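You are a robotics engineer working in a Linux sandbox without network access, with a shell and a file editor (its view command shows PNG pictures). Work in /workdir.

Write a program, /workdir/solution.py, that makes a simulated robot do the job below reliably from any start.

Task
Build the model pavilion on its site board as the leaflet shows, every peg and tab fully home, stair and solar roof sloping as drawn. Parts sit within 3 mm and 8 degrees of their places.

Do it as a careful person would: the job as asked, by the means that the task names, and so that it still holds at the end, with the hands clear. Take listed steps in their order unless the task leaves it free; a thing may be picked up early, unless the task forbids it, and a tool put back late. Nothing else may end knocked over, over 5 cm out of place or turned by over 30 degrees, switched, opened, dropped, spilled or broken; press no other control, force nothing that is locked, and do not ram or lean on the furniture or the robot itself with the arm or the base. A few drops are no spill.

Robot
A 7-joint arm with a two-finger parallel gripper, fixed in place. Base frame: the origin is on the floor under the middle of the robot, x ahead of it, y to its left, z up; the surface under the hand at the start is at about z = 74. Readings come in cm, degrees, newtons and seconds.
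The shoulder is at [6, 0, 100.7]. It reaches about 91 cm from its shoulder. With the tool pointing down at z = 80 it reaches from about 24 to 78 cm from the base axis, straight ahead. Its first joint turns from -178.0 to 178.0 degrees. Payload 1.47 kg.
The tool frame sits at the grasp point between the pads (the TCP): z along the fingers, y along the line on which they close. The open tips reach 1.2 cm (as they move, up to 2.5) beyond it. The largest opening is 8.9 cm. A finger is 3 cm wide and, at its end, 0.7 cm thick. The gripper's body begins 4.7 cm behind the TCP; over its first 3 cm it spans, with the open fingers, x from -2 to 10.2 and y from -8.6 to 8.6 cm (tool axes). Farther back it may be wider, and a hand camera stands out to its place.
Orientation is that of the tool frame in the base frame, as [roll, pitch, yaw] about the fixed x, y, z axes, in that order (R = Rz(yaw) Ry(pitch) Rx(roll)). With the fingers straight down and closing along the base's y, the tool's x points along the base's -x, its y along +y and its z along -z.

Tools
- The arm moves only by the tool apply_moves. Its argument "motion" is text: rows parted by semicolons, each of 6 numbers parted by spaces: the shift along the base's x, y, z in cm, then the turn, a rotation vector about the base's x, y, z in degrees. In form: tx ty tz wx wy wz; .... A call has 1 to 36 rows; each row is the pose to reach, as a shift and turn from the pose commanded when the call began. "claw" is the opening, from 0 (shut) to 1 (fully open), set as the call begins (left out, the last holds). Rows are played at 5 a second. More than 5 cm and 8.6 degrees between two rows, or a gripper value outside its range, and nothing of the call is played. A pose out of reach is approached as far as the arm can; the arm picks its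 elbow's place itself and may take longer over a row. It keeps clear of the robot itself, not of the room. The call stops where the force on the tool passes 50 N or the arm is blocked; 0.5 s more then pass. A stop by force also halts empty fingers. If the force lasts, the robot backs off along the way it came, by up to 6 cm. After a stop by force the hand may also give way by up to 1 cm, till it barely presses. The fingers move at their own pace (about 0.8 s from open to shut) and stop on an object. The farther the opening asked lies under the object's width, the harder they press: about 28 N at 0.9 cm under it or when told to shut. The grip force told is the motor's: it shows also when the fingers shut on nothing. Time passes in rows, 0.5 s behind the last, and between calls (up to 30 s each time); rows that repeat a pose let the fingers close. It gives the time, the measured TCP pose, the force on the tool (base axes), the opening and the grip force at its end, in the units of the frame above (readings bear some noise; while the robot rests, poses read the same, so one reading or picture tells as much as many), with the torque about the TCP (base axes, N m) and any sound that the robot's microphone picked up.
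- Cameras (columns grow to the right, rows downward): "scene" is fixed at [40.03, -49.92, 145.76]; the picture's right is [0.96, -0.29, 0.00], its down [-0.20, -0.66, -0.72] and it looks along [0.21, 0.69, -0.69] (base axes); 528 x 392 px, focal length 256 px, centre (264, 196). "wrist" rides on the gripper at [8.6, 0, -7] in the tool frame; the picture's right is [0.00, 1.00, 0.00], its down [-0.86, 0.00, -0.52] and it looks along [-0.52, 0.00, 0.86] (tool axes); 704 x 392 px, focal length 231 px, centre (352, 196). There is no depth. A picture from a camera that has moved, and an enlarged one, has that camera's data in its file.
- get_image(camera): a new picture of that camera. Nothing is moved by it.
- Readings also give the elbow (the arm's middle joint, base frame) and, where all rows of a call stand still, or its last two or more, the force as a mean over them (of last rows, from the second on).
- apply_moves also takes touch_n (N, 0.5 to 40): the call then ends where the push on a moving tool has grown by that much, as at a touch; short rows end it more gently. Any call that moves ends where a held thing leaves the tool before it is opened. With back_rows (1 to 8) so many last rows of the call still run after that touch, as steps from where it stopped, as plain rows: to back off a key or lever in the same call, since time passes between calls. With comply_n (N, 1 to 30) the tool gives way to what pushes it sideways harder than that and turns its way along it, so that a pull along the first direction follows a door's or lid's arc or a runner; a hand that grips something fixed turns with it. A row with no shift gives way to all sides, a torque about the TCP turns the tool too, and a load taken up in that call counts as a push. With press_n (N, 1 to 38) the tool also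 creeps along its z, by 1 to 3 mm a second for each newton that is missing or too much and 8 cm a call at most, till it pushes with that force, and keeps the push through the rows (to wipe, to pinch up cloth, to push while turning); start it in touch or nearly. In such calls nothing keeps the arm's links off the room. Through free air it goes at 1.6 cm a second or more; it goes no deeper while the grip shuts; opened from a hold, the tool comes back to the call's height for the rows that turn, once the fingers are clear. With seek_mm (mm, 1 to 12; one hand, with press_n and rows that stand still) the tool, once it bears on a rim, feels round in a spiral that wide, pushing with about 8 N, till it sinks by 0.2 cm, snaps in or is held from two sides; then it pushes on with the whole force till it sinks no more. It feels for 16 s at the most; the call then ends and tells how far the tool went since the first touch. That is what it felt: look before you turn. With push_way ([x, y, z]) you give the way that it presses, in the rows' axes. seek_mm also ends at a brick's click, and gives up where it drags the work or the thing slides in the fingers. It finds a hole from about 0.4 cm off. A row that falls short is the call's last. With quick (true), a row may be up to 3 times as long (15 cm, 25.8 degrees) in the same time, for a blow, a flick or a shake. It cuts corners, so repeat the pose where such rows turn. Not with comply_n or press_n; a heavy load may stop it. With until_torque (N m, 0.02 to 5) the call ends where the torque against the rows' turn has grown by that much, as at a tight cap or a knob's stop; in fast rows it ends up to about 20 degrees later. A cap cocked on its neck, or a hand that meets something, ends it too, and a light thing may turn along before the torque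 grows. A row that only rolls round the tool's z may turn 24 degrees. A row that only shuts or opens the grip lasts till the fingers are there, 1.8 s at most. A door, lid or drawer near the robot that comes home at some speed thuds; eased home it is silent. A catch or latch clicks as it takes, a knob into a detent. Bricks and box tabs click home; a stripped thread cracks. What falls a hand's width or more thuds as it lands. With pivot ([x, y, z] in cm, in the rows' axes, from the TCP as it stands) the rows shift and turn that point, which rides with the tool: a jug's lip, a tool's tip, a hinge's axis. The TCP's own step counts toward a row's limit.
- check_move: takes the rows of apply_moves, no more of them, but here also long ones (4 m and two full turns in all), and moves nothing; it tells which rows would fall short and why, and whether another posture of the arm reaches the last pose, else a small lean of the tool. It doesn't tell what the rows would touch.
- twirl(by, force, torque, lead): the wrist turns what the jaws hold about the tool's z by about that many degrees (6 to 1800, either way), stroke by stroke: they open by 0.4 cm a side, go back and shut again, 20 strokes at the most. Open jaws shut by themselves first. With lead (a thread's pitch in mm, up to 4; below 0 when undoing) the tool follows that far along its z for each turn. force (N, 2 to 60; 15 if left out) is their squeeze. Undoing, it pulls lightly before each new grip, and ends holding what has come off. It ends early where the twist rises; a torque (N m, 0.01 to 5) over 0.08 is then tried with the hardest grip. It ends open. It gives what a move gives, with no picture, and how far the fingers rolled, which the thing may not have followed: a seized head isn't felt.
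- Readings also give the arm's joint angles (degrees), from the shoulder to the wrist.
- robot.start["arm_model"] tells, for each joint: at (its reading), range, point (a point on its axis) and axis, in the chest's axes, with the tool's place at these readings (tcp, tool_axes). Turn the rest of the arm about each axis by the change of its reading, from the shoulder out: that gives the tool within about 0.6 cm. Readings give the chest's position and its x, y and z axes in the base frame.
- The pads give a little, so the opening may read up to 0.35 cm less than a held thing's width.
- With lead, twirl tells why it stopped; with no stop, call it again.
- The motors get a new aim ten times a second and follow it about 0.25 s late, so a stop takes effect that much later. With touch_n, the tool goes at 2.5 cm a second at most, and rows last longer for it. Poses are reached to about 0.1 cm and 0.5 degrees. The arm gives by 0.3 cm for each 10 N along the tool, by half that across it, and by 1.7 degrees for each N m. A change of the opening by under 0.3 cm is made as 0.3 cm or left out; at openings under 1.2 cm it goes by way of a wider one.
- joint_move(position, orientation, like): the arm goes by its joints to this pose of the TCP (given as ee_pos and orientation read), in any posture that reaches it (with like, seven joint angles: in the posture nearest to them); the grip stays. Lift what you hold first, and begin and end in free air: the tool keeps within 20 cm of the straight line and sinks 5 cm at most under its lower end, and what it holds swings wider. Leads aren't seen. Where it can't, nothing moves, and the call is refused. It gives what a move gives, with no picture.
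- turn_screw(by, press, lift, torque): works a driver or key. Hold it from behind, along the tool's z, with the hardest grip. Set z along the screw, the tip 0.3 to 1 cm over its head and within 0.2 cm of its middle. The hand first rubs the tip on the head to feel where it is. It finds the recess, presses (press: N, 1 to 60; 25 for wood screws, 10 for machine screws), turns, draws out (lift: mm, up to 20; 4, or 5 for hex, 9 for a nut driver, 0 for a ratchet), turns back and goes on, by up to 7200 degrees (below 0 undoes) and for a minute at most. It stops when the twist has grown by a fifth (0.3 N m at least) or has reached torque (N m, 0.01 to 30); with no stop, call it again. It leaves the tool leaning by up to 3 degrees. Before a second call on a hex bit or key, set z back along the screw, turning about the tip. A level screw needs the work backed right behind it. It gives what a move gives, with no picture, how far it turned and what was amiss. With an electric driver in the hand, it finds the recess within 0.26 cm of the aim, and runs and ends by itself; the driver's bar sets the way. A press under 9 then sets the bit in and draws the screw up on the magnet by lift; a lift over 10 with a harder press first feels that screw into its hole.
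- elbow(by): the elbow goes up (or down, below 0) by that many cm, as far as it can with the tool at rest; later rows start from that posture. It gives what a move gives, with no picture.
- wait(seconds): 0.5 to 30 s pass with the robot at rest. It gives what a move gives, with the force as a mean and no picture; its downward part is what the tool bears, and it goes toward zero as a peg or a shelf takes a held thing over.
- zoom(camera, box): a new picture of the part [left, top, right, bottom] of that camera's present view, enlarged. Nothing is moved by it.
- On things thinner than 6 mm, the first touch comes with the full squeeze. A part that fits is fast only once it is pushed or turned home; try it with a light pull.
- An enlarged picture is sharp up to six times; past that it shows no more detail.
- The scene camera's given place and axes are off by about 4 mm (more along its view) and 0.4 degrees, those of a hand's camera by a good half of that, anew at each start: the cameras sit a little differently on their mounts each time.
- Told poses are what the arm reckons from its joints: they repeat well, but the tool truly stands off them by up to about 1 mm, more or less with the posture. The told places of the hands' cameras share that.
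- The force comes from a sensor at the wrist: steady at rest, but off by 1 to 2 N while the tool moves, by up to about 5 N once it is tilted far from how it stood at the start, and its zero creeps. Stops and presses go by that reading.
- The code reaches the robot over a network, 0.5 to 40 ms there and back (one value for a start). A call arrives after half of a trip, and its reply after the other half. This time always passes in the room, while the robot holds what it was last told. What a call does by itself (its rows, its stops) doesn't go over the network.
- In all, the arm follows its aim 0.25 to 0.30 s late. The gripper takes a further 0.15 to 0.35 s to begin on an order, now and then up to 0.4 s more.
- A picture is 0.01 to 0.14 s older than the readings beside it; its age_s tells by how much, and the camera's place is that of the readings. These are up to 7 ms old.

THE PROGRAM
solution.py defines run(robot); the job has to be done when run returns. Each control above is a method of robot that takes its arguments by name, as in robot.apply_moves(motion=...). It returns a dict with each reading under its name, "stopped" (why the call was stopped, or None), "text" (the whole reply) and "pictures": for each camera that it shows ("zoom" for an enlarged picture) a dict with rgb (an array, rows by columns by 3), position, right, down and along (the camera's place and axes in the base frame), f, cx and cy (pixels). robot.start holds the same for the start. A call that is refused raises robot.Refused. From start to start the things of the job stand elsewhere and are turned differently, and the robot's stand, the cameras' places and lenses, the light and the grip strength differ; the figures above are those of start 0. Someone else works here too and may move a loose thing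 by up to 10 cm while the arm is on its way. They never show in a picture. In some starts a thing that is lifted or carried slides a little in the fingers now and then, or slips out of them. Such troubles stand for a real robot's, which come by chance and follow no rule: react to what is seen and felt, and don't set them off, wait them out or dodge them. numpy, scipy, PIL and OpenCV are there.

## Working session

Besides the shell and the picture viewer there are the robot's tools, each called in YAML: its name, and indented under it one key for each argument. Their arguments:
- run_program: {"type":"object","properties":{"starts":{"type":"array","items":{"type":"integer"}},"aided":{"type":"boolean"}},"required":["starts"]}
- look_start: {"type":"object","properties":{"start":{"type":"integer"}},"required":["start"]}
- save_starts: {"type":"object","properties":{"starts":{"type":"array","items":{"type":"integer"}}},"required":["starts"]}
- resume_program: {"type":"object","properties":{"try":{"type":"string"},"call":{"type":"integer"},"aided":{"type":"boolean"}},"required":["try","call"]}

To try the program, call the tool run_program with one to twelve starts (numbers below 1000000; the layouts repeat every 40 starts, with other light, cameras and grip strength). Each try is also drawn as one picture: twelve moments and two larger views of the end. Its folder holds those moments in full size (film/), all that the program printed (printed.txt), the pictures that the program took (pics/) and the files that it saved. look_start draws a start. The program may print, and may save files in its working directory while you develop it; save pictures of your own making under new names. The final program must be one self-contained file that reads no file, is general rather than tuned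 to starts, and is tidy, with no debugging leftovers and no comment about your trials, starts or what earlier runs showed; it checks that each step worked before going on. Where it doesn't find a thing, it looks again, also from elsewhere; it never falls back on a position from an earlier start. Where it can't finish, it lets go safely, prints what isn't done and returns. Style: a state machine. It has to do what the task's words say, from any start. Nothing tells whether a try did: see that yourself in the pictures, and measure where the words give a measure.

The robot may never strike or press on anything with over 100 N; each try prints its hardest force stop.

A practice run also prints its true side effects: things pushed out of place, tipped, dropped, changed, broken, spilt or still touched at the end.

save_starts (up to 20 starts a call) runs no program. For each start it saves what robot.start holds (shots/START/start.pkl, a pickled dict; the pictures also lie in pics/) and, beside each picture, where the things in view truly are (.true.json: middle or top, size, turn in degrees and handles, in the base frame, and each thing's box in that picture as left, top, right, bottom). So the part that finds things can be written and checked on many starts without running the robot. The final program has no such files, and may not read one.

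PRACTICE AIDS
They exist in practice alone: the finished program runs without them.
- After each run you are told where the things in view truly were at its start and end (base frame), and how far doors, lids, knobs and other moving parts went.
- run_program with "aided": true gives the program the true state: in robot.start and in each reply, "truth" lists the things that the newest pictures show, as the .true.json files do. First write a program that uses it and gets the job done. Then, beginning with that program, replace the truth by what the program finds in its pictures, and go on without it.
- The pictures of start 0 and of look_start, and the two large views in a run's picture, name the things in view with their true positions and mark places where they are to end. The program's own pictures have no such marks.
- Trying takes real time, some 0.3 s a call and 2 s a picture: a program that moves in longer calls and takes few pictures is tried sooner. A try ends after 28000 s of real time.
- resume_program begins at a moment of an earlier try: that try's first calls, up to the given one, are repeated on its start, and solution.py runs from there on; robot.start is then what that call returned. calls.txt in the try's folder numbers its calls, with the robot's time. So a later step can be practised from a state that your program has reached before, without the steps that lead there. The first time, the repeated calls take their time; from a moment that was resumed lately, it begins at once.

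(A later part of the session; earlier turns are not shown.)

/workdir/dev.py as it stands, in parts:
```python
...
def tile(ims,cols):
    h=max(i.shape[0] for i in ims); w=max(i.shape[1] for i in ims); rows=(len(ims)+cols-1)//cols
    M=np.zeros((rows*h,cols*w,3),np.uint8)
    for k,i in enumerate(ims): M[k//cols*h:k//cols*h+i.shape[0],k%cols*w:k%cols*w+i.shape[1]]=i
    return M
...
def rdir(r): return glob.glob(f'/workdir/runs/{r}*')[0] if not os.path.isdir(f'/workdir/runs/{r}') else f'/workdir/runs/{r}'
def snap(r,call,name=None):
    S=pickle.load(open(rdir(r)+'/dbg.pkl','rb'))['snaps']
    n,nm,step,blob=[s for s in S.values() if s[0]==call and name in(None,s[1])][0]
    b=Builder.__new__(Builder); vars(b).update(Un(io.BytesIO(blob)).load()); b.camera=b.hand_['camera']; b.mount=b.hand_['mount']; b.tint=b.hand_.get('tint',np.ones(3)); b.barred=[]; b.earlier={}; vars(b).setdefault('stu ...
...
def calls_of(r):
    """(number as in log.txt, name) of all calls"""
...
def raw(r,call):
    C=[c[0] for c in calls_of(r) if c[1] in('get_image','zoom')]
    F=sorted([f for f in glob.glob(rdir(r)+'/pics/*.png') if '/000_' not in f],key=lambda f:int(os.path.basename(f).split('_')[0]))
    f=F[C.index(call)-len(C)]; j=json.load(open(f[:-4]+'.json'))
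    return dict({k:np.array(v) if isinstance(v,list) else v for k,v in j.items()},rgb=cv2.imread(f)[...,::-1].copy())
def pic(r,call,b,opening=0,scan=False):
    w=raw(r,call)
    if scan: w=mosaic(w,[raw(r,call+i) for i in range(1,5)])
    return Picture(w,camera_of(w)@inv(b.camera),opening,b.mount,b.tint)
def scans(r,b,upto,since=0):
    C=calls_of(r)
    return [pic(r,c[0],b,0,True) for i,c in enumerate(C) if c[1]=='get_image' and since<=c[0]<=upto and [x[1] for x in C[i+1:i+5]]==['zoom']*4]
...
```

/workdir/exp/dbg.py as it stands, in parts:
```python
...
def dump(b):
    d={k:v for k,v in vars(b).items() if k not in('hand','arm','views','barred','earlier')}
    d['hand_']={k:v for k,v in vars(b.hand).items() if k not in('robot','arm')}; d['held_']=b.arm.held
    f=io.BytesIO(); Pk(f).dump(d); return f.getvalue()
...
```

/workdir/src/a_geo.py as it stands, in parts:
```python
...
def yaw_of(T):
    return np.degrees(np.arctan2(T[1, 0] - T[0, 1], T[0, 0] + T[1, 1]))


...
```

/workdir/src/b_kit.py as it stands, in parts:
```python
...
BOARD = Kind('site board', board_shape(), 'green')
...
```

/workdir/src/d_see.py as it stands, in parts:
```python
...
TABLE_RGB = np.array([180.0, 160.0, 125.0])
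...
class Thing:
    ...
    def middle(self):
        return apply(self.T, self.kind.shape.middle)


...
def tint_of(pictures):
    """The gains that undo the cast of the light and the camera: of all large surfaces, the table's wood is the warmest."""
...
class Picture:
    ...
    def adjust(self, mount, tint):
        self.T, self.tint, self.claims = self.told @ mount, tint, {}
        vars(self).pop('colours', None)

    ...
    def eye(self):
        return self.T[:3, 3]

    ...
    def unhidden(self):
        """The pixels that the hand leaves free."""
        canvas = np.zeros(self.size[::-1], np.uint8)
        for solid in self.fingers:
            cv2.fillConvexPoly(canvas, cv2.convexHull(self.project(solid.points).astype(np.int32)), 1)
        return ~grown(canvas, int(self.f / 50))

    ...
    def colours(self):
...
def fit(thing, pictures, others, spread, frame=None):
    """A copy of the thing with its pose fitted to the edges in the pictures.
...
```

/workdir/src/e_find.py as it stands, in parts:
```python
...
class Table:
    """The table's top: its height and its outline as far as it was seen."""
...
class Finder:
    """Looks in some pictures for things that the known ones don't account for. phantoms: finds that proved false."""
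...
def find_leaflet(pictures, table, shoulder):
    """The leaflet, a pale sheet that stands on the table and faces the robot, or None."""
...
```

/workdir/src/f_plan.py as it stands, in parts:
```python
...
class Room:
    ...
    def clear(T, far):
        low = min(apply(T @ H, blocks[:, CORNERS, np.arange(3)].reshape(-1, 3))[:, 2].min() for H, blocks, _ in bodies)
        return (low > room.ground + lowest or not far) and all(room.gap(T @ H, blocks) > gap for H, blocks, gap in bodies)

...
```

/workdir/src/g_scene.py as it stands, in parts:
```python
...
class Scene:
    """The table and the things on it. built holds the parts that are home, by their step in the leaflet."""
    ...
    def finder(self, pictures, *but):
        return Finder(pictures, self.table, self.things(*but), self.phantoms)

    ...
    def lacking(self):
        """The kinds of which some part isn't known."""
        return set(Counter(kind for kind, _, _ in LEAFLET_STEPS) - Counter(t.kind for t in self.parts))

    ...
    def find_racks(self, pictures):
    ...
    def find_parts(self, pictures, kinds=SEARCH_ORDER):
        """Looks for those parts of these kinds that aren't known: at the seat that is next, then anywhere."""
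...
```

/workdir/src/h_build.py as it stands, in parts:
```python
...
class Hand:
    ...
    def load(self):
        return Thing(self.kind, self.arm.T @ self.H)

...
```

View /workdir/tmp/a.png

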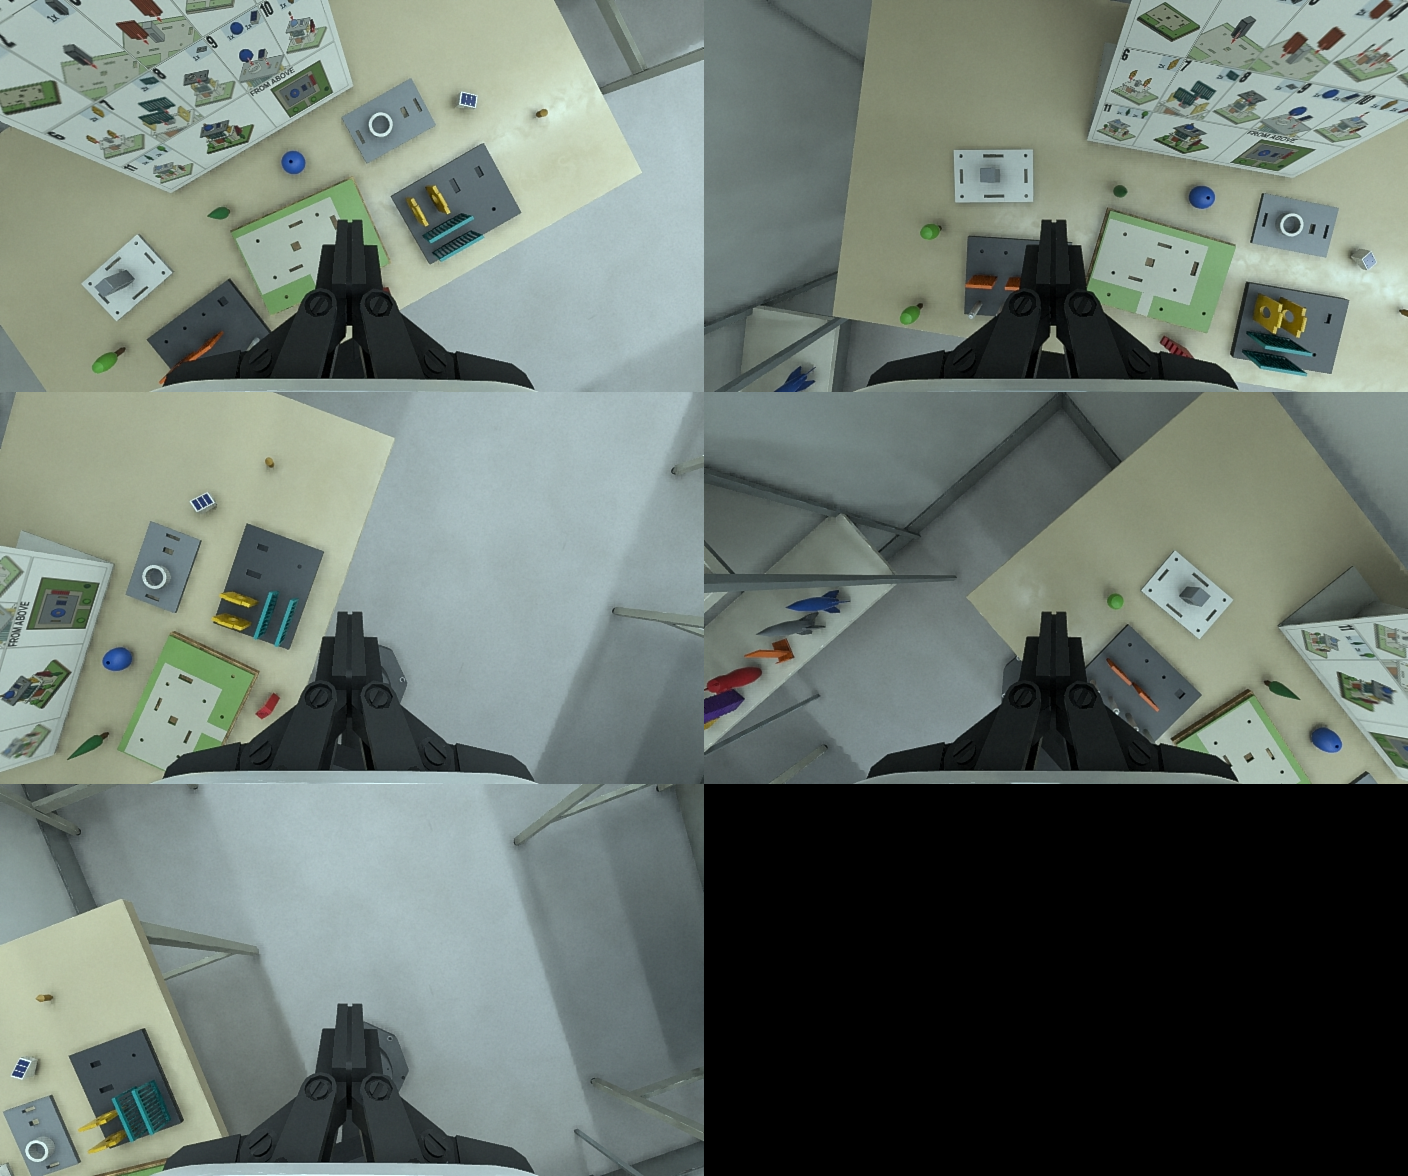

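```bash
cd /workdir; sed -n 1,150p src/d_see.py; sed -n 1,24p dev.py; sed -n 40,61p dev.py; cat tmp/t8.py
```

```text
# ---------------------------------------------------------------- pictures
TABLE_RGB = np.array([180.0, 160.0, 125.0])
WARM = (-70, 150)
COLOURS = {     # ranges of hue, saturation and value, once the picture is balanced on the table
    'table': [((26, 52), (0.22, 0.48), (0.35, 2))],
    'cream': [((25, 70), (0.11, 0.27), (0.58, 2))],
    'white': [(WARM, (-1, 0.21), (0.55, 2))],
    'pale': [(WARM, (-1, 0.24), (0.3, 2))],
    'paper': [(WARM, (-1, 0.19), (0.5, 2))],
    'grey': [(WARM, (-1, 0.17), (0.3, 0.68)), (WARM, (-1, 0.3), (0.12, 0.5))],
    'dark': [(WARM, (-1, 0.22), (0.1, 0.5))],
    'red': [((-20, 9), (0.5, 2), (0.15, 2))],
    'orange': [((9, 27), (0.6, 2), (0.2, 2))],
    'brown': [((15, 42), (0.4, 0.8), (0.1, 0.52))],
    'gold': [((29, 52), (0.52, 2), (0.25, 2))],
    'yellow': [((30, 55), (0.56, 2), (0.25, 2))],
    'green': [((65, 150), (0.28, 2), (0.1, 2))],
    'teal': [((150, 200), (0.2, 2), (0.12, 2))],
    'blue': [((200, 275), (0.09, 2), (0.12, 2))],
}
SOFTNESS = (5.0, 0.06, 0.08)
SWELL = 0.02    # by about this much a thing may look larger or smaller all round than its model


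@dataclass(eq=False)
class Thing:
    """A thing at a pose. edges: how many points of its edges the last fit looked for; support: the share it found."""
    kind: Kind
    T: np.ndarray
    support: float = 0.0
    edges: float = 0.0

    @property
    def middle(self):
        return apply(self.T, self.kind.shape.middle)


def hsv_of(rgb):
    hsv = cv2.cvtColor(rgb.astype(np.float32) / 255, cv2.COLOR_RGB2HSV)
    hsv[..., 0] = np.where(hsv[..., 1] < 0.09, 40, wrap(hsv[..., 0] - 120) + 120)
    return hsv


def likeness(hsv, colour):
    """From 0 to 1: how well each pixel suits the colour."""
    inside = [np.minimum.reduce([np.minimum(hsv[..., i] - low, high - hsv[..., i]) / SOFTNESS[i]
                                 for i, (low, high) in enumerate(ranges)]) for ranges in COLOURS[colour]]
    return np.clip(np.maximum.reduce(inside) + 0.5, 0, 1).astype(np.float32)


def faces_of(thing, eye):
    """The thing's coloured patches in the order of painting: the colour and points that span each."""
    shape, local = thing.kind.shape, apply(inv(thing.T), eye)
    solids = sorted(shape.solids, key=lambda s: -np.linalg.norm(np.clip(local, s.points.min(0), s.points.max(0)) - local))
    patches = []
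    for solid in solids:
        patches.append((solid.colour, solid.points, True))
        patches += [(colour, outline, False) for colour, outline, normal in shape.marks_on[solid]
                    if normal @ (local - outline[0]) > 0]
    return [(colour, apply(thing.T, points), convex) for colour, points, convex in patches]


def paint(thing, eye, project, size):
    """A picture of the thing in which each pixel holds its colour's number in the thing's palette, from 1."""
    canvas = np.zeros(size[::-1], np.uint8)
    for colour, points, convex in faces_of(thing, eye):
        corners = np.clip((project(points) - 0.5) * 8, -1e6, 1e6).astype(np.int32)
        cv2.fillPoly(canvas, [cv2.convexHull(corners) if convex else corners], thing.kind.shape.palette.index(colour) + 1, shift=3)
    return canvas


def grown(mask, by):
    return cv2.dilate(mask.astype(np.uint8), cv2.getStructuringElement(cv2.MORPH_ELLIPSE, (2 * by + 1,) * 2)) > 0


def bridged(mask, gap):
    """The mask with gaps of up to that many pixels filled."""
    near = cv2.distanceTransform((~mask).astype(np.uint8), cv2.DIST_L2, 5) < gap / 2
    return cv2.distanceTransform(near.astype(np.uint8), cv2.DIST_L2, 5) > gap / 2


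def camera_of(raw):
    return pose(raw['position'], Rotation.from_matrix(np.c_[raw['right'], raw['down'], raw['along']]).as_matrix())


def tint_of(pictures):
    """The gains that undo the cast of the light and the camera: of all large surfaces, the table's wood is the warmest."""
    rgb = np.vstack([cv2.blur(p.rgb, (5, 5))[::8, ::8].reshape(-1, 3) for p in pictures]) + 1.0
    warmth = np.where((rgb[:, 0] > 80) & (rgb[:, 0] > 0.97 * rgb[:, 1]), np.log(rgb[:, 0] / rgb[:, 2]), np.inf)
    large = [w for w in np.arange(0.1, 0.9, 0.01) if np.mean(np.abs(warmth - w) < 0.025) > 0.035]
    gains = TABLE_RGB / np.median(rgb[np.abs(warmth - large[-1] + 0.03) < 0.06], 0) if large else np.ones(3)
    return gains / gains.mean()


class Picture:
    """A picture of the hand's camera.

    mount: the camera's true pose in the frame that the robot tells for it; tint: the gains that undo its colour cast.
    """

    def __init__(self, raw, tool, opening, mount, tint):
        self.told = camera_of(raw)
        self.f, self.centre = raw['f'], np.array([raw['cx'], raw['cy']])
        self.rgb = np.clip(raw['rgb'], 0, 255).astype(np.uint8)
        self.size = self.rgb.shape[1::-1]
        self.tool, self.opening = tool, opening
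        self.adjust(mount, tint)

    def adjust(self, mount, tint):
        self.T, self.tint, self.claims = self.told @ mount, tint, {}
        vars(self).pop('colours', None)

    @property
    def eye(self):
        return self.T[:3, 3]

    def project(self, points, camera=None):
        local = apply(inv(self.T if camera is None else camera), points)
        return self.f * local[..., :2] / np.maximum(local[..., 2:], 0.3) + self.centre

    def shows(self, points, border=0):
        uv = self.project(points)
        return ((uv > border) & (uv < np.array(self.size) - border)).all(-1)

    def sees(self, point):
        """Whether the point is in the picture and not behind the hand."""
        return self.shows(point) and self.unhidden[tuple(self.project(point)[::-1].astype(int))]

    def scale(self, point):
        """Pixels to a cm at that point."""
        return self.f / max((point - self.eye) @ self.T[:3, 2], 1.0)

    def cast(self, uv, z):
        """Where the pixel's ray meets that height."""
        ray = self.T[:3, :3] @ np.r_[(np.asarray(uv) - self.centre) / self.f, 1]
        return self.eye + ray * (z - self.eye[2]) / min(ray[2], -0.05)

    def flatten(self, image, corner, cell, size):
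        """The image as it falls on a level grid with that first corner, cell and size."""
        grid = corner + np.insert(np.dstack(np.meshgrid(*map(np.arange, size))) + 0.5, 2, 0, axis=2) * cell
        uv = (self.project(grid) - 0.5).astype(np.float32)
        return cv2.remap(image, uv[..., 0], uv[..., 1], cv2.INTER_LINEAR)

    @cached_property
    def fingers(self):
        return [Solid('black', apply(self.tool, box(*block.T))) for block in hand_blocks(self.opening)[:9]]

    @cached_property
    def unhidden(self):
import glob,pickle,json,sys,time
for _f in sorted(glob.glob('/workdir/src/*.py')): exec(compile(open(_f).read(),_f,'exec'))
np.set_printoptions(suppress=True,precision=3,linewidth=200)
NAMES={'grey lift core':CORE,'white column':COLUMN,'orange wall':WALL,'yellow end wall':END_WALL,'teal window screen':SCREEN,'round tree':ROUND_TREE,'pointed tree':POINTED_TREE,'red stair':STAIRS,'solar roof':SOLAR,'gold lantern':LANTERN,'white upper floor':FLOOR,'grey roof':ROOF,'blue dome':DOME,'model site board':BOARD}
def truth(s):
    out={}
    for c in ('scene','wrist'):
        for x in json.load(open(f'/workdir/shots/{s}/pics/000_{c}.true.json'))['things']: out[(x['name'],tuple(x['centre']))]=x
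    return [x for x in out.values() if x['name'] in NAMES]
def tpose(x):
    k=NAMES[x['name']]; T=level(*x['centre'],x['yaw']); return k,T@pose(-k.shape.middle)
def survey_pics(path,mount=np.eye(4)):
    D=pickle.load(open(path,'rb')); out=[]
    for d in D['log']:
        st=d['state']; T=pose(st['ee_pos'],Rotation.from_euler('xyz',st['orientation'],degrees=True).as_matrix())
        out.append(Picture(mosaic(d['full'],d['tiles']),T,st['width'],mount))
    return out
def draw(p,things,scale=1,col=(255,0,255),others=None):
    im=np.clip(p.rgb,0,255).astype(np.uint8)[...,::-1].copy()
    if scale!=1: im=cv2.resize(im,None,fx=scale,fy=scale,interpolation=cv2.INTER_AREA if scale<1 else cv2.INTER_CUBIC)
    for t in things:
        tr=Trace(t,p,[o for o in (things if others is None else others) if o is not t],0.1)
        for u,v in tr.uv*scale: im[min(int(v),im.shape[0]-1),min(int(u),im.shape[1]-1)]=col
    return im
    return im
import io,os
class Un(pickle.Unpickler):
    def persistent_load(s,n): return globals()[n]
def rdir(r): return glob.glob(f'/workdir/runs/{r}*')[0] if not os.path.isdir(f'/workdir/runs/{r}') else f'/workdir/runs/{r}'
def snap(r,call,name=None):
    S=pickle.load(open(rdir(r)+'/dbg.pkl','rb'))['snaps']
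    n,nm,step,blob=[s for s in S.values() if s[0]==call and name in(None,s[1])][0]
    b=Builder.__new__(Builder); vars(b).update(Un(io.BytesIO(blob)).load()); b.camera=b.hand_['camera']; b.mount=b.hand_['mount']; b.tint=b.hand_.get('tint',np.ones(3)); b.barred=[]; b.earlier={}; vars(b).setdefault('stuck',Counter()); vars(b.scene).setdefault('phantoms',[]); return b
@lru_cache(None)
def calls_of(r):
    """(number as in log.txt, name) of all calls"""
    C=[[int(l.split()[0]),l.split()[3]] for l in open(rdir(r)+'/calls.txt')]
    if r.startswith('026'):
        n=0
        for l in open(rdir(r)+'/log.txt'):
            if l.startswith('   #'): n=int(l.split()[0][1:])
            if l.startswith('['): n=int(l.split()[4])
            if '!! refused' in l:
                k=next(i for i,c in enumerate(C) if c[0]>n and c[1] not in('get_image','zoom'))
                for c in C[k:]: c[0]+=1
    return C
from dev import *
_find=Finder.find; M=[]
def find(s,kind):
    t,m=_find(s,kind); M.append((m,kind.name,t.support if t else 0)); return t,m
Finder.find=find
for r in sys.argv[1:]:
    S=pickle.load(open(rdir(r)+'/dbg.pkl','rb'))['snaps']
    ca=[s for s in S.values() if s[1]=='calibrate'][0][0]; ts=[s for s in S.values() if s[1]=='take_stock'][0][0]
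    b=snap(r,ca,'calibrate'); P=scans(r,b,ts)[-10:]; sc=b.scene; t0=time.time()
    mount,sc.board.T=calibrated(sc.board,P); sc.table.z=sc.board.T[2,3]-BOARD_TOP
    print(r,mount[:3,3],np.degrees(rotvec(mount[:3,:3])),sc.board.T[:3,3],'%.1fs'%(time.time()-t0))
    for p in P: p.adjust(mount,b.tint)
    M.clear(); sc.find_racks(P); sc.find_parts(P)
    print(f'  {time.time()-t0:.0f}s lacking {[k.name for k in sc.lacking()]}',' '.join('%s %.2f/%.2f'%(n[:7],m,s) for m,n,s in M))
    print('  ',[(t.kind.name[:6],t.middle.round(1).tolist()) for t in sc.loose[10:]])
```

```bash
cd /workdir; cat > tmp/c1.py <<'EOF'
from dev import *
import re
seen={}
for d in sorted(glob.glob('runs/*_start*')):
    s=int(d.split('start')[-1]); r=os.path.basename(d)
    try:
        C=calls_of(r); names=[c[1] for c in C]
        G=[C[i][0] for i,n in enumerate(names) if n=='get_image' and names[i+1:i+5]==['zoom']*4][:7]
        if len(G)>=5 and 'joint_move' in names[:3]: seen[s]=(r,G)
    except Exception as e: pass
data={}
for s,(r,G) in sorted(seen.items()):
    try: data[s]=[raw(r,c)['rgb'] for c in G]
    except Exception as e: print(s,e)
pickle.dump({s:[cv2.blur(i,(3,3))[::4,::4].copy() for i in v] for s,v in data.items()},open('tmp/tints.pkl','wb'))
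class P: pass
for s,v in data.items():
    ps=[]
    for i in v: p=P(); p.rgb=cv2.resize(i,None,fx=2,fy=2); ps.append(p)
    rim=np.median(np.vstack([i[384:391,250:450].reshape(-1,3) for i in v]),0)
    fing=np.mean(np.vstack([i[340:370,280:320].reshape(-1,3) for i in v]),0)
    t1,t=tint_of(ps[:1]),tint_of(ps)
    tab=TABLE_RGB/t
    print(s,'first',t1.round(3),'all',t.round(3),'table lrg %.3f lrb %.3f'%(np.log(tab[0]/tab[1]),np.log(tab[0]/tab[2])),'rim %.3f %.3f'%(np.log(rim[0]/rim[1]),np.log(rim[0]/rim[2])),'fing %.3f %.3f'%(np.log(fing[0]/fing[1]),np.log(fing[0]/fing[2])))
EOF
time PYTHONPATH=$PYTHONPATH:. python3 tmp/c1.py; ls shots | wc -l
```

```text
0 first [0.986 0.99  1.024] all [0.988 0.994 1.018] table lrg 0.124 lrb 0.394 rim 0.044 0.125 fing 0.069 0.215
1 first [0.975 0.995 1.03 ] all [0.975 1.    1.024] table lrg 0.143 lrb 0.414 rim 0.092 0.231 fing 0.098 0.254
2 first [1.01  0.999 0.991] all [1.016 1.    0.984] table lrg 0.101 lrb 0.333 rim 0.027 0.085 fing 0.040 0.143
3 first [1.018 0.986 0.997] all [1.021 0.983 0.996] table lrg 0.080 lrb 0.340 rim 0.036 0.197 fing 0.015 0.153
4 first [1.019 0.988 0.993] all [1.015 0.987 0.999] table lrg 0.090 lrb 0.349 rim 0.021 0.123 fing 0.019 0.141
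5 first [0.99  0.993 1.017] all [0.991 0.998 1.01 ] table lrg 0.125 lrb 0.383 rim 0.085 0.210 fing 0.063 0.192
6 first [0.976 0.986 1.038] all [0.98  0.987 1.033] table lrg 0.125 lrb 0.417 rim 0.041 0.135 fing 0.057 0.196
7 first [1.012 0.987 1.001] all [1.01  0.984 1.006] table lrg 0.091 lrb 0.360 rim 0.011 0.099 fing 0.025 0.155
8 first [1.024 1.002 0.973] all [1.024 1.001 0.976] table lrg 0.095 lrb 0.316 rim 0.021 0.068 fing 0.024 0.087
9 first [0.972 0.999 1.03 ] all [0.971 0.997 1.031] table lrg 0.145 lrb 0.425 rim 0.076 0.220 fing 0.093 0.242
10 first [0.99  0.99  1.021] all [0.988 0.989 1.022] table lrg 0.119 lrb 0.398 rim 0.032 0.107 fing 0.060 0.203
11 first [0.991 0.995 1.014] all [0.994 0.996 1.01 ] table lrg 0.120 lrb 0.380 rim 0.042 0.124 fing 0.065 0.196
12 first [1.042 0.984 0.974] all [1.04  0.984 0.976] table lrg 0.063 lrb 0.302 rim -0.032 0.102 fing -0.015 0.083
13 first [0.994 0.997 1.009] all [0.991 0.996 1.013] table lrg 0.123 lrb 0.386 rim 0.042 0.130 fing 0.061 0.198
14 first [0.962 0.989 1.049] all [0.962 0.986 1.052] table lrg 0.142 lrb 0.454 rim 0.059 0.182 fing 0.080 0.269
15 first [1.032 0.996 0.971] all [1.032 0.995 0.973] table lrg 0.081 lrb 0.306 rim 0.006 0.055 fing 0.010 0.082
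16 first [0.973 1.007 1.019] all [0.976 1.01  1.014] table lrg 0.151 lrb 0.403 rim 0.067 0.144 fing 0.096 0.221
17 first [0.995 0.995 1.01 ] all [0.997 0.997 1.006] table lrg 0.119 lrb 0.374 rim 0.060 0.184 fing 0.065 0.195
18 first [1.004 0.993 1.003] all [1.01  0.992 0.998] table lrg 0.100 lrb 0.353 rim 0.019 0.092 fing 0.038 0.164
19 first [1.03 0.99 0.98] all [1.033 0.991 0.976] table lrg 0.077 lrb 0.308 rim 0.006 0.065 fing 0.013 0.111
20 first [1.002 1.01  0.988] all [1.006 1.006 0.988] table lrg 0.118 lrb 0.346 rim 0.034 0.076 fing 0.059 0.147
21 first [1.017 0.988 0.995] all [1.02  0.99  0.991] table lrg 0.088 lrb 0.335 rim 0.006 0.084 fing 0.026 0.147
22 first [1.024 1.004 0.972] all [1.025 1.001 0.975] table lrg 0.094 lrb 0.314 rim 0.015 0.066 fing 0.031 0.115
23 first [0.987 1.003 1.01 ] all [0.992 1.002 1.006] table lrg 0.127 lrb 0.379 rim 0.052 0.132 fing 0.072 0.187
24 first [0.98  0.999 1.021] all [0.979 0.997 1.023] table lrg 0.136 lrb 0.408 rim 0.054 0.142 fing 0.075 0.208
25 first [0.991 0.995 1.014] all [0.99  0.993 1.016] table lrg 0.121 lrb 0.391 rim 0.098 0.247 fing 0.067 0.197
26 first [0.993 0.994 1.013] all [0.993 0.996 1.01 ] table lrg 0.121 lrb 0.382 rim 0.059 0.180 fing 0.066 0.191
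27 first [1.034 0.995 0.971] all [1.028 0.986 0.986] table lrg 0.076 lrb 0.323 rim 0.000 0.143 fing 0.005 0.107
28 first [1.017 0.993 0.99 ] all [1.02 0.99 0.99] table lrg 0.089 lrb 0.335 rim 0.033 0.138 fing 0.025 0.125
29 first [1.027 0.987 0.986] all [1.029 0.991 0.98 ] table lrg 0.081 lrb 0.317 rim 0.000 0.065 fing 0.015 0.139
30 first [1.01  0.992 0.998] all [1.009 0.989 1.002] table lrg 0.097 lrb 0.358 rim 0.034 0.135 fing 0.038 0.165
31 first [1.004 0.993 1.003] all [0.997 0.992 1.011] table lrg 0.113 lrb 0.379 rim 0.040 0.138 fing 0.046 0.183
32 first [1.045 1.    0.955] all [1.046 0.999 0.955] table lrg 0.073 lrb 0.274 rim 0.000 0.035 fing 0.002 0.076
33 first [0.993 0.991 1.017] all [0.987 0.99  1.022] table lrg 0.121 lrb 0.399 rim 0.065 0.208 fing 0.055 0.204
34 first [1.01  0.996 0.995] all [1.012 0.993 0.996] table lrg 0.099 lrb 0.349 rim 0.023 0.096 fing 0.035 0.147
35 first [1.036 0.999 0.965] all [1.034 1.    0.966] table lrg 0.085 lrb 0.296 rim 0.006 0.029 fing 0.015 0.073
36 first [0.99  0.994 1.016] all [0.989 0.994 1.017] table lrg 0.122 lrb 0.392 rim 0.070 0.219 fing 0.065 0.203
37 first [1. 1. 1.] all [1. 1. 1.] table lrg 0.118 lrb 0.365 rim -0.115 -0.083 fing -0.161 -0.172
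38 first [1.023 0.979 0.998] all [1.025 0.983 0.992] table lrg 0.076 lrb 0.332 rim 0.019 0.164 fing 0.003 0.127
39 first [1.03  0.989 0.98 ] all [1.028 0.993 0.978] table lrg 0.083 lrb 0.315 rim 0.022 0.116 fing 0.019 0.125
40 first [1.027 0.997 0.975] all [1.022 0.995 0.982] table lrg 0.091 lrb 0.325 rim 0.032 0.146 fing 0.020 0.127
41 first [0.943 1.004 1.053] all [0.939 1.003 1.058] table lrg 0.183 lrb 0.484 rim 0.099 0.215 fing 0.140 0.317
42 first [0.912 1.01  1.079] all [0.911 1.01  1.079] table lrg 0.222 lrb 0.534 rim 0.164 0.342 fing 0.192 0.390
43 first [1.033 0.992 0.974] all [1.04  0.987 0.973] table lrg 0.065 lrb 0.298 rim -0.007 0.062 fing -0.006 0.077
44 first [1.027 0.984 0.989] all [1.027 0.988 0.985] table lrg 0.080 lrb 0.324 rim 0.006 0.077 fing 0.017 0.142
45 first [1.015 0.998 0.987] all [1.016 0.999 0.985] table lrg 0.102 lrb 0.334 rim 0.034 0.105 fing 0.039 0.132
46 first [1.055 0.984 0.961] all [1.051 0.987 0.962] table lrg 0.054 lrb 0.276 rim -0.023 0.018 fing -0.023 0.055
47 first [1.014 0.994 0.992] all [1.014 0.995 0.99 ] table lrg 0.099 lrb 0.341 rim 0.038 0.146 fing 0.034 0.128
48 first [1.015 0.994 0.99 ] all [1.016 0.993 0.991] table lrg 0.095 lrb 0.340 rim 0.017 0.091 fing 0.030 0.156
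49 first [0.983 0.994 1.024] all [0.985 1.    1.014] table lrg 0.133 lrb 0.394 rim 0.052 0.149 fing 0.068 0.195
50 first [0.997 0.995 1.008] all [0.994 0.995 1.011] table lrg 0.119 lrb 0.382 rim 0.029 0.110 fing 0.054 0.178
51 first [1.036 1.    0.964] all [1.034 0.996 0.97 ] table lrg 0.081 lrb 0.301 rim 0.031 0.130 fing 0.011 0.085
52 first [1.042 0.994 0.964] all [1.044 0.994 0.963] table lrg 0.069 lrb 0.284 rim -0.012 0.030 fing 0.004 0.084
53 first [1.065 1.003 0.932] all [1.063 1.001 0.936] table lrg 0.058 lrb 0.237 rim -0.023 -0.011 fing -0.008 0.038
54 first [1.007 0.999 0.994] all [1.004 0.998 0.998] table lrg 0.112 lrb 0.359 rim 0.058 0.164 fing 0.047 0.157
55 first [1.04  0.994 0.966] all [1.04  0.989 0.971] table lrg 0.068 lrb 0.296 rim -0.011 0.040 fing -0.002 0.095
56 first [1.006 0.998 0.996] all [1.005 0.996 0.999] table lrg 0.108 lrb 0.359 rim 0.038 0.107 fing 0.047 0.150
62 first [1.009 0.994 0.997] all [1.014 0.997 0.989] table lrg 0.101 lrb 0.339 rim 0.041 0.134 fing 0.040 0.151
63 first [0.983 0.998 1.019] all [0.983 0.993 1.024] table lrg 0.129 lrb 0.405 rim 0.059 0.180 fing 0.067 0.200
80 first [1.085 0.987 0.928] all [1.084 0.986 0.929] table lrg 0.023 lrb 0.210 rim -0.057 -0.029 fing -0.063 -0.021
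84 first [0.996 1.004 1.001] all [0.999 1.003 0.998] table lrg 0.121 lrb 0.363 rim 0.044 0.114 fing 0.068 0.188
85 first [1.002 1.003 0.995] all [0.998 1.004 0.998] table lrg 0.123 lrb 0.364 rim 0.042 0.108 fing 0.058 0.166
88 first [1.005 1.001 0.994] all [1.005 1.001 0.994] table lrg 0.113 lrb 0.353 rim 0.031 0.104 fing 0.046 0.145
99 first [1.01  1.004 0.986] all [1.011 1.001 0.989] table lrg 0.108 lrb 0.343 rim 0.041 0.135 fing 0.042 0.144
138 first [0.993 0.995 1.012] all [0.992 0.998 1.01 ] table lrg 0.123 lrb 0.383 rim 0.068 0.202 fing 0.063 0.195
162 first [1.097 0.986 0.917] all [1.096 0.985 0.919] table lrg 0.012 lrb 0.189 rim -0.061 -0.013 fing -0.079 -0.048
171 first [1.052 0.978 0.97 ] all [1.057 0.98  0.963] table lrg 0.043 lrb 0.271 rim -0.039 0.007 fing -0.043 0.044
175 first [1.024 0.984 0.992] all [1.023 0.986 0.991] table lrg 0.082 lrb 0.333 rim 0.021 0.144 fing 0.010 0.128
217 first [1.001 0.992 1.007] all [1.005 0.997 0.998] table lrg 0.110 lrb 0.357 rim 0.024 0.094 fing 0.050 0.177
100
real	0m8.997s
user	0m7.449s
sys	0m1.411s
```

```bash
cd /workdir; ls -ld --time-style=full-iso runs/04[5-8]_start*/film.png | awk '{print $7,$9}'; sed -n 148,200p src/d_see.py
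python3 - <<'EOF'
import re
p='src/d_see.py'; s=open(p).read()
a=s.index('def tint_of(pictures):'); b=s.index('class Picture:')
new='''def tint_of(pictures):
    """The gains that undo the cast of the light and the camera.

    The black hand gives them roughly. The table's wood, which then is the warmest large surface, gives them closely.
    """
    rgb = np.vstack([cv2.blur(p.rgb, (5, 5))[::8, ::8].reshape(-1, 3) for p in pictures]) + 1.0
    hand = rgb[~np.concatenate([p.unhidden[::8, ::8].ravel() for p in pictures])]
    gains = HAND_RGB / hand[hand[:, 1] <= np.median(hand[:, 1])].mean(0)
    even = rgb * gains / gains.mean()
    warmth = np.where((even[:, 0] > 80) & (even[:, 0] > 0.97 * even[:, 1]), np.log(even[:, 0] / even[:, 2]), np.inf)
    large = [w for w in np.arange(0.2, 0.9, 0.01) if np.mean(np.abs(warmth - w) < 0.025) > 0.035]
    if large:
        gains = TABLE_RGB / np.median(rgb[np.abs(warmth - large[-1] + 0.03) < 0.06], 0)
    return gains / gains.mean()


'''
open('tmp/tint_old.py','w').write(s[a:b].replace('def tint_of','def tint_old'))
s=s[:a]+new+s[b:]
s=s.replace("TABLE_RGB = np.array([180.0, 160.0, 125.0])\n","TABLE_RGB = np.array([180.0, 160.0, 125.0])\nHAND_RGB = np.array([38.0, 36.0, 32.0])\n")
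open(p,'w').write(s)
EOF
cat > tmp/c2.py <<'EOF'
from dev import *
exec(open('tmp/tint_old.py').read())
b=snap('044_start23',[s for s in pickle.load(open(rdir('044_start23')+'/dbg.pkl','rb'))['snaps'].values() if s[1]=='calibrate'][0][0],'calibrate'); b.mount=np.eye(4); b.tint=np.ones(3)
seen={}
for d in sorted(glob.glob('runs/*_start*')):
    s=int(d.split('start')[-1]); r=os.path.basename(d)
    try:
        C=calls_of(r); names=[c[1] for c in C]
        G=[C[i][0] for i,n in enumerate(names) if n=='get_image' and names[i+1:i+5]==['zoom']*4][:7]
        if len(G)>=5 and 'joint_move' in names[:3]: seen[s]=(r,G)
    except Exception as e: pass
rng=np.random.default_rng(1)
for s,(r,G) in sorted(seen.items()):
    P=[pic(r,c,b,0,True) for c in G]
    rgb=np.vstack([cv2.blur(p.rgb,(5,5))[::8,::8].reshape(-1,3) for p in P])+1.0
    hand=rgb[~np.concatenate([p.unhidden[::8,::8].ravel() for p in P])]
    h=hand[hand[:,1]<=np.median(hand[:,1])].mean(0); g=HAND_RGB/h; g/=g.mean()
    t=tint_of(P); o=tint_old(P); one=max(np.abs(tint_of([p])-t).max() for p in P)
    worst=0
    for k in range(3):
        c=np.exp(rng.uniform(-0.2,0.2,3)); c*=rng.uniform(0.75,1.0)/c.mean()
        keep=[p.rgb for p in P]
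        for p in P: p.rgb=np.clip(p.rgb*c,0,255).astype(np.uint8)
        u=tint_of(P)*c; worst=max(worst,np.abs(u/u.mean()-t).max())
        for p,i in zip(P,keep): p.rgb=i
    print(s,'hand',h.round(0),'rough-new',(g-t).round(3),'new',t.round(3),'vs old %.3f'%np.abs(t-o).max(),'single %.3f'%one,'cast %.3f'%worst)
EOF
time PYTHONPATH=$PYTHONPATH:. python3 tmp/c2.py
```

```text
00:00:00.000000000 runs/045_start24/film.png
00:00:00.000000000 runs/045_start25/film.png
00:00:00.000000000 runs/045_start26/film.png
00:00:00.000000000 runs/045_start27/film.png
00:00:00.000000000 runs/046_start28/film.png
00:00:00.000000000 runs/046_start29/film.png
00:00:00.000000000 runs/046_start30/film.png
00:00:00.000000000 runs/046_start31/film.png
00:00:00.000000000 runs/047_start32/film.png
00:00:00.000000000 runs/047_start33/film.png
00:00:00.000000000 runs/047_start34/film.png
00:00:00.000000000 runs/047_start35/film.png
00:00:00.000000000 runs/048_start36/film.png
00:00:00.000000000 runs/048_start37/film.png
00:00:00.000000000 runs/048_start38/film.png
00:00:00.000000000 runs/048_start39/film.png

    @cached_property
    def unhidden(self):
        """The pixels that the hand leaves free."""
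        canvas = np.zeros(self.size[::-1], np.uint8)
        for solid in self.fingers:
            cv2.fillConvexPoly(canvas, cv2.convexHull(self.project(solid.points).astype(np.int32)), 1)
        return ~grown(canvas, int(self.f / 50))

    @cached_property
    def colours(self):
        rgb = cv2.GaussianBlur(self.rgb.astype(np.float32), (0, 0), 0.8) * self.tint
        sample = rgb[::4, ::4]
        wood = sample[likeness(hsv_of(sample), 'table') > 0.6]
        if len(wood) > sample[..., 0].size / 25:
            rgb = rgb * TABLE_RGB / np.median(wood, 0)
        hsv = hsv_of(rgb)
        return {colour: (255 * likeness(hsv, colour)).astype(np.uint8) for colour in COLOURS}

    def map(self, colour):
        return self.colours.get(colour, np.zeros(self.size[::-1], np.uint8)) / np.float32(255)

    @cached_property
    def tones(self):
        """The picture on a scale that shows dark edges as well as bright ones."""
        return np.sqrt(self.rgb + np.float32(10)) * 16

    @cached_property
    def edges(self):
        """The pixels on sharp edges, which soft shadows don't have."""
        fine, coarse = (np.linalg.norm(np.gradient(cv2.GaussianBlur(self.tones, (0, 0), blur), axis=(0, 1)), axis=(0, 3))
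                        for blur in (1.0, 3.0))
        return fine - coarse > 1.2 + 2 * np.median(fine)

    def claim(self, thing):
        """Two masks: the pixels whose colour the thing accounts for, and those where it may show edges."""
        key = (thing.kind, thing.T.tobytes())
        if key not in self.claims:
            masks = np.zeros((2, *self.size[::-1]), bool)
            if self.shows(apply(thing.T, thing.kind.shape.cloud)).any():
                canvas = paint(thing, self.eye, self.project, self.size)
                slack = int(np.clip(0.3 * self.scale(thing.middle), 2, 8))
                for number, colour in enumerate(thing.kind.shape.palette, 1):
                    area = grown(canvas == number, slack)
                    masks[0] |= area if colour in ('paper', 'hole') else area & grown(self.map(colour) > 0.3, 1)
                    masks[1] |= area & grown(canvas != number, slack) if thing.kind in FLAT_KINDS else area
                if thing.kind in FLAT_KINDS:
                    lines = apply(thing.T, thing.kind.shape.outline(apply(inv(thing.T), self.eye))[:, 0])
                    dots = np.zeros(self.size, bool)
                    dots[tuple(self.project(lines[self.shows(lines)]).astype(int).T)] = True
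                    masks[1] |= grown(dots.T, slack)
            self.claims[key] = np.packbits(masks, axis=2)
        return np.unpackbits(self.claims[key], axis=2, count=self.size[0]) > 0
0 hand [35. 33. 29.] rough-new [-0.002  0.01  -0.008] new [0.99 0.99 1.02] vs old 0.004 single 0.009 cast 0.004
1 hand [35. 32. 27.] rough-new [-0.017  0.001  0.016] new [0.975 1.    1.024] vs old 0.000 single 0.011 cast 0.004
2 hand [31. 30. 27.] rough-new [ 0.005  0.011 -0.016] new [1.012 0.994 0.994] vs old 0.006 single 0.008 cast 0.004
3 hand [28. 28. 24.] rough-new [-0.001 -0.004  0.005] new [1.022 0.983 0.995] vs old 0.002 single 0.006 cast 0.003
4 hand [32. 32. 28.] rough-new [ 0.014  0.002 -0.016] new [1.014 0.986 1.   ] vs old 0.002 single 0.006 cast 0.006
5 hand [34. 31. 28.] rough-new [-0.002  0.004 -0.002] new [0.989 0.996 1.016] vs old 0.000 single 0.005 cast 0.004
6 hand [45. 42. 36.] rough-new [ 0.004  0.011 -0.015] new [0.978 0.985 1.037] vs old 0.000 single 0.007 cast 0.006
7 hand [44. 43. 38.] rough-new [ 0.006  0.001 -0.007] new [1.008 0.981 1.011] vs old 0.000 single 0.006 cast 0.005
8 hand [59. 58. 53.] rough-new [ 0.003  0.005 -0.008] new [1.022 0.998 0.979] vs old 0.004 single 0.007 cast 0.002
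9 hand [32. 29. 25.] rough-new [-0.013  0.005  0.007] new [0.971 0.997 1.031] vs old 0.004 single 0.017 cast 0.007
10 hand [34. 32. 28.] rough-new [ 0.01   0.011 -0.02 ] new [0.985 0.986 1.029] vs old 0.007 single 0.013 cast 0.006
11 hand [39. 36. 32.] rough-new [-0.005  0.005 -0.   ] new [0.989 0.998 1.013] vs old 0.000 single 0.007 cast 0.003
12 hand [32. 32. 29.] rough-new [ 0.014  0.002 -0.017] new [1.037 0.981 0.982] vs old 0.005 single 0.010 cast 0.003
13 hand [39. 37. 32.] rough-new [-0.003  0.009 -0.006] new [0.987 0.991 1.022] vs old 0.000 single 0.010 cast 0.003
14 hand [44. 41. 34.] rough-new [-0.001  0.002 -0.   ] new [0.961 0.983 1.056] vs old 0.000 single 0.006 cast 0.003
15 hand [43. 43. 40.] rough-new [ 0.013  0.004 -0.017] new [1.032 0.995 0.973] vs old 0.000 single 0.006 cast 0.003
16 hand [47. 43. 38.] rough-new [-0.01   0.005  0.004] new [0.973 1.007 1.02 ] vs old 0.000 single 0.007 cast 0.004
17 hand [30. 28. 25.] rough-new [-0.008  0.004  0.003] new [0.997 0.997 1.006] vs old 0.000 single 0.010 cast 0.003
18 hand [33. 32. 28.] rough-new [ 0.004  0.002 -0.006] new [1.01  0.992 0.998] vs old 0.000 single 0.006 cast 0.004
19 hand [31. 31. 29.] rough-new [ 0.011  0.002 -0.014] new [1.027 0.993 0.98 ] vs old 0.000 single 0.009 cast 0.004
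20 hand [37. 35. 32.] rough-new [ 0.01   0.007 -0.017] new [1.002 1.008 0.989] vs old 0.000 single 0.006 cast 0.006
21 hand [37. 36. 33.] rough-new [ 0.007  0.001 -0.008] new [1.015 0.991 0.994] vs old 0.004 single 0.009 cast 0.002
22 hand [39. 38. 35.] rough-new [ 0.005  0.004 -0.009] new [1.025 1.001 0.975] vs old 0.004 single 0.006 cast 0.007
23 hand [41. 38. 34.] rough-new [-0.003  0.007 -0.004] new [0.992 1.002 1.006] vs old 0.000 single 0.011 cast 0.006
24 hand [48. 44. 38.] rough-new [-0.001  0.005 -0.004] new [0.974 0.997 1.029] vs old 0.000 single 0.007 cast 0.007
25 hand [31. 28. 25.] rough-new [-0.009  0.008  0.002] new [0.99  0.993 1.016] vs old 0.000 single 0.008 cast 0.003
26 hand [36. 33. 30.] rough-new [-0.002  0.008 -0.006] new [0.988 0.998 1.014] vs old 0.000 single 0.008 cast 0.008
27 hand [32. 31. 28.] rough-new [ 0.005  0.006 -0.01 ] new [1.026 0.984 0.99 ] vs old 0.000 single 0.013 cast 0.003
28 hand [29. 28. 25.] rough-new [ 0.006 -0.002 -0.004] new [1.017 0.995 0.988] vs old 0.004 single 0.008 cast 0.005
29 hand [24. 24. 22.] rough-new [ 0.005  0.002 -0.007] new [1.025 0.988 0.987] vs old 0.000 single 0.007 cast 0.004
30 hand [33. 32. 28.] rough-new [ 0.005  0.006 -0.01 ] new [1.008 0.988 1.004] vs old 0.000 single 0.012 cast 0.004
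31 hand [39. 37. 33.] rough-new [ 0.006  0.005 -0.011] new [0.998 0.988 1.015] vs old 0.000 single 0.010 cast 0.003
32 hand [35. 35. 33.] rough-new [ 0.011  0.004 -0.015] new [1.041 0.995 0.964] vs old 0.000 single 0.004 cast 0.005
33 hand [30. 29. 25.] rough-new [ 0.004  0.001 -0.005] new [0.986 0.988 1.027] vs old 0.000 single 0.008 cast 0.005
34 hand [37. 36. 32.] rough-new [ 0.007  0.004 -0.011] new [1.012 0.993 0.996] vs old 0.004 single 0.007 cast 0.003
35 hand [46. 45. 42.] rough-new [ 0.005  0.009 -0.014] new [1.032 0.998 0.97 ] vs old 0.000 single 0.014 cast 0.005
36 hand [38. 36. 31.] rough-new [ 0.005  0.005 -0.009] new [0.983 0.993 1.024] vs old 0.000 single 0.006 cast 0.003
37 hand [32. 37. 37.] rough-new [ 0.047 -0.004 -0.043] new [1.139 0.967 0.894] vs old 0.139 single 0.012 cast 0.006
38 hand [35. 35. 30.] rough-new [ 0.001 -0.004  0.004] new [1.025 0.983 0.992] vs old 0.000 single 0.007 cast 0.006
39 hand [30. 29. 27.] rough-new [ 0.006  0.    -0.006] new [1.027 0.993 0.98 ] vs old 0.000 single 0.010 cast 0.003
40 hand [36. 35. 32.] rough-new [ 0.008  0.003 -0.011] new [1.018 0.991 0.991] vs old 0.000 single 0.011 cast 0.002
41 hand [40. 35. 29.] rough-new [-0.019  0.007  0.012] new [0.94  1.003 1.056] vs old 0.000 single 0.010 cast 0.005
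42 hand [37. 31. 25.] rough-new [-0.028  0.008  0.02 ] new [0.911 1.01  1.079] vs old 0.000 single 0.012 cast 0.007
43 hand [31. 32. 29.] rough-new [ 0.018 -0.002 -0.016] new [1.038 0.991 0.971] vs old 0.004 single 0.010 cast 0.003
44 hand [34. 34. 30.] rough-new [ 0.007 -0.004 -0.003] new [1.023 0.99  0.987] vs old 0.000 single 0.007 cast 0.002
45 hand [36. 35. 31.] rough-new [ 0.002  0.003 -0.005] new [1.017 1.    0.984] vs old 0.000 single 0.005 cast 0.005
46 hand [35. 36. 34.] rough-new [ 0.016  0.004 -0.021] new [1.051 0.987 0.962] vs old 0.003 single 0.004 cast 0.002
47 hand [37. 35. 32.] rough-new [ 0.01   0.008 -0.018] new [1.012 0.993 0.996] vs old 0.000 single 0.006 cast 0.003
48 hand [36. 35. 31.] rough-new [ 0.003 -0.    -0.003] new [1.016 0.993 0.991] vs old 0.000 single 0.004 cast 0.003
49 hand [45. 42. 36.] rough-new [-0.009  0.001  0.008] new [0.984 1.    1.016] vs old 0.000 single 0.008 cast 0.008
50 hand [46. 44. 39.] rough-new [ 0.01   0.006 -0.016] new [0.992 0.992 1.016] vs old 0.004 single 0.007 cast 0.004
51 hand [38. 38. 35.] rough-new [ 0.01   0.008 -0.018] new [1.031 0.994 0.975] vs old 0.004 single 0.008 cast 0.005
52 hand [37. 37. 35.] rough-new [ 0.008  0.002 -0.01 ] new [1.044 0.994 0.963] vs old 0.004 single 0.007 cast 0.005
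53 hand [35. 35. 34.] rough-new [ 0.013  0.011 -0.025] new [1.059 0.996 0.945] vs old 0.000 single 0.008 cast 0.005
54 hand [34. 33. 29.] rough-new [ 0.006  0.006 -0.012] new [1.001 0.995 1.003] vs old 0.000 single 0.006 cast 0.002
55 hand [34. 34. 32.] rough-new [ 0.019  0.004 -0.022] new [1.033 0.989 0.978] vs old 0.005 single 0.010 cast 0.006
56 hand [46. 44. 39.] rough-new [-0.001  0.003 -0.001] new [1.002 0.998 1.   ] vs old 0.002 single 0.015 cast 0.004
62 hand [33. 32. 28.] rough-new [ 0.005 -0.    -0.005] new [1.009 0.999 0.992] vs old 0.004 single 0.009 cast 0.006
63 hand [35. 33. 29.] rough-new [-0.001  0.01  -0.009] new [0.981 0.991 1.028] vs old 0.000 single 0.008 cast 0.003
80 hand [34. 37. 35.] rough-new [ 0.027 -0.001 -0.026] new [1.082 0.984 0.934] vs old 0.000 single 0.005 cast 0.002
84 hand [43. 40. 36.] rough-new [ 0.004  0.004 -0.008] new [0.996 1.005 1.   ] vs old 0.005 single 0.005 cast 0.002
85 hand [41. 39. 35.] rough-new [ 0.004  0.007 -0.011] new [1. 1. 1.] vs old 0.003 single 0.008 cast 0.003
88 hand [53. 50. 46.] rough-new [ 0.011  0.006 -0.017] new [1.002 0.997 1.002] vs old 0.000 single 0.008 cast 0.003
99 hand [39. 38. 34.] rough-new [ 0.005  0.002 -0.007] new [1.011 1.001 0.989] vs old 0.005 single 0.010 cast 0.006
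138 hand [38. 35. 31.] rough-new [-0.004  0.002  0.002] new [0.992 0.998 1.01 ] vs old 0.000 single 0.007 cast 0.003
162 hand [36. 38. 37.] rough-new [ 0.03  -0.001 -0.028] new [1.089 0.985 0.926] vs old 0.004 single 0.007 cast 0.004
171 hand [31. 32. 29.] rough-new [ 0.021  0.003 -0.023] new [1.054 0.978 0.969] vs old 0.006 single 0.015 cast 0.005
175 hand [32. 32. 29.] rough-new [ 0.009  0.002 -0.011] new [1.028 0.985 0.987] vs old 0.000 single 0.008 cast 0.004
217 hand [42. 40. 35.] rough-new [-0.006  0.004  0.002] new [1.004 0.995 1.002] vs old 0.004 single 0.007 cast 0.007
real	1m14.611s
user	1m9.387s
sys	0m2.636s
```

```bash
cd /workdir; cat > tmp/c3.py <<'EOF'
from dev import *
b=snap('044_start23',[s for s in pickle.load(open(rdir('044_start23')+'/dbg.pkl','rb'))['snaps'].values() if s[1]=='calibrate'][0][0],'calibrate'); b.mount=np.eye(4); b.tint=np.ones(3)
_find=Finder.find; M=[]
def find(s,kind):
    t,m=_find(s,kind); M.append((m,kind.name,t.support if t else 0)); return t,m
Finder.find=find
r='048_start37'; P=scans(r,b,40); sh=np.array([6,0,100.7]); sc=Scene()
for n in (1,2,5):
    V=P[:n]; t=tint_of(V)
    for p in V: p.adjust(np.eye(4),t)
    sc.table=Table(74.0,V,sh[:2]-120); board,m=sc.finder(V).find(BOARD); print(n,t,m,board and board.middle,board and yaw_of(board.T))
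sc.board=fit(board,P,[],np.array([0.5,0.5,1.0,0.2,0.2,2.0])); sc.leaflet=find_leaflet(P,sc.table,sh); print('leaflet',sc.leaflet and sc.leaflet.middle)
M.clear(); sc.find_racks(P); sc.find_parts(P)
print([k.name for k in sc.lacking()],' '.join('%s %.2f/%.2f'%(n[:7],m,s) for m,n,s in M))
print([(t.kind.name[:6],t.middle.round(1).tolist()) for t in sc.loose])
p=P[1]; im=np.clip(p.rgb*p.tint,0,255).astype(np.uint8)[...,::-1]
ims=[im]+[cv2.cvtColor(p.colours[c],cv2.COLOR_GRAY2BGR) for c in ('grey','dark','white','blue','cream')]
cv2.imwrite('tmp/a.png',tile([cv2.resize(i,(704,392),interpolation=cv2.INTER_AREA) for i in ims],2))
EOF
time PYTHONPATH=$PYTHONPATH:. python3 tmp/c3.py
```

```text
1 [1.142 0.965 0.893] 1.5470989007956413 [ 46.336 -14.267  75.077] -96.72118343774677
2 [1.141 0.96  0.899] 1.429095012366078 [ 45.941 -14.202  74.996] -96.70296524484986
5 [1.139 0.967 0.894] 0.9849166454961044 [ 45.933 -14.219  74.944] -96.70562724425653
leaflet [ 77.852 -16.917  87.197]
['window screen', 'pointed tree', 'lift core', 'dome', 'lantern', 'solar roof', 'yellow end wall', 'round tree'] rack of 1.32/0.63 rack of 0.45/0.51 upper f 1.03/0.60 roof 1.29/0.62 yellow  0.73/0.59 window  0.73/0.56 dome 0.36/0.50 stair 1.14/0.84 round t 1.76/0.96 round t 0.73/0.53 pointed 0.00/0.00 solar r 0.80/0.64 lift co 0.67/0.60 lantern 0.16/0.48
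[('orange', [39.3, 19.9, 77.3]), ('orange', [40.0, 12.7, 77.2]), ('column', [33.7, 20.4, 77.6]), ('column', [34.2, 15.4, 77.5]), ('column', [34.7, 10.4, 77.5]), ('column', [35.1, 5.5, 77.4]), ('upper ', [60.0, 21.5, 76.7]), ('roof', [59.9, -39.5, 74.4]), ('stair', [31.6, -20.6, 76.8]), ('round ', [30.7, 32.6, 76.7])]
real	2m57.861s
user	3m27.098s
sys	0m0.398s
```

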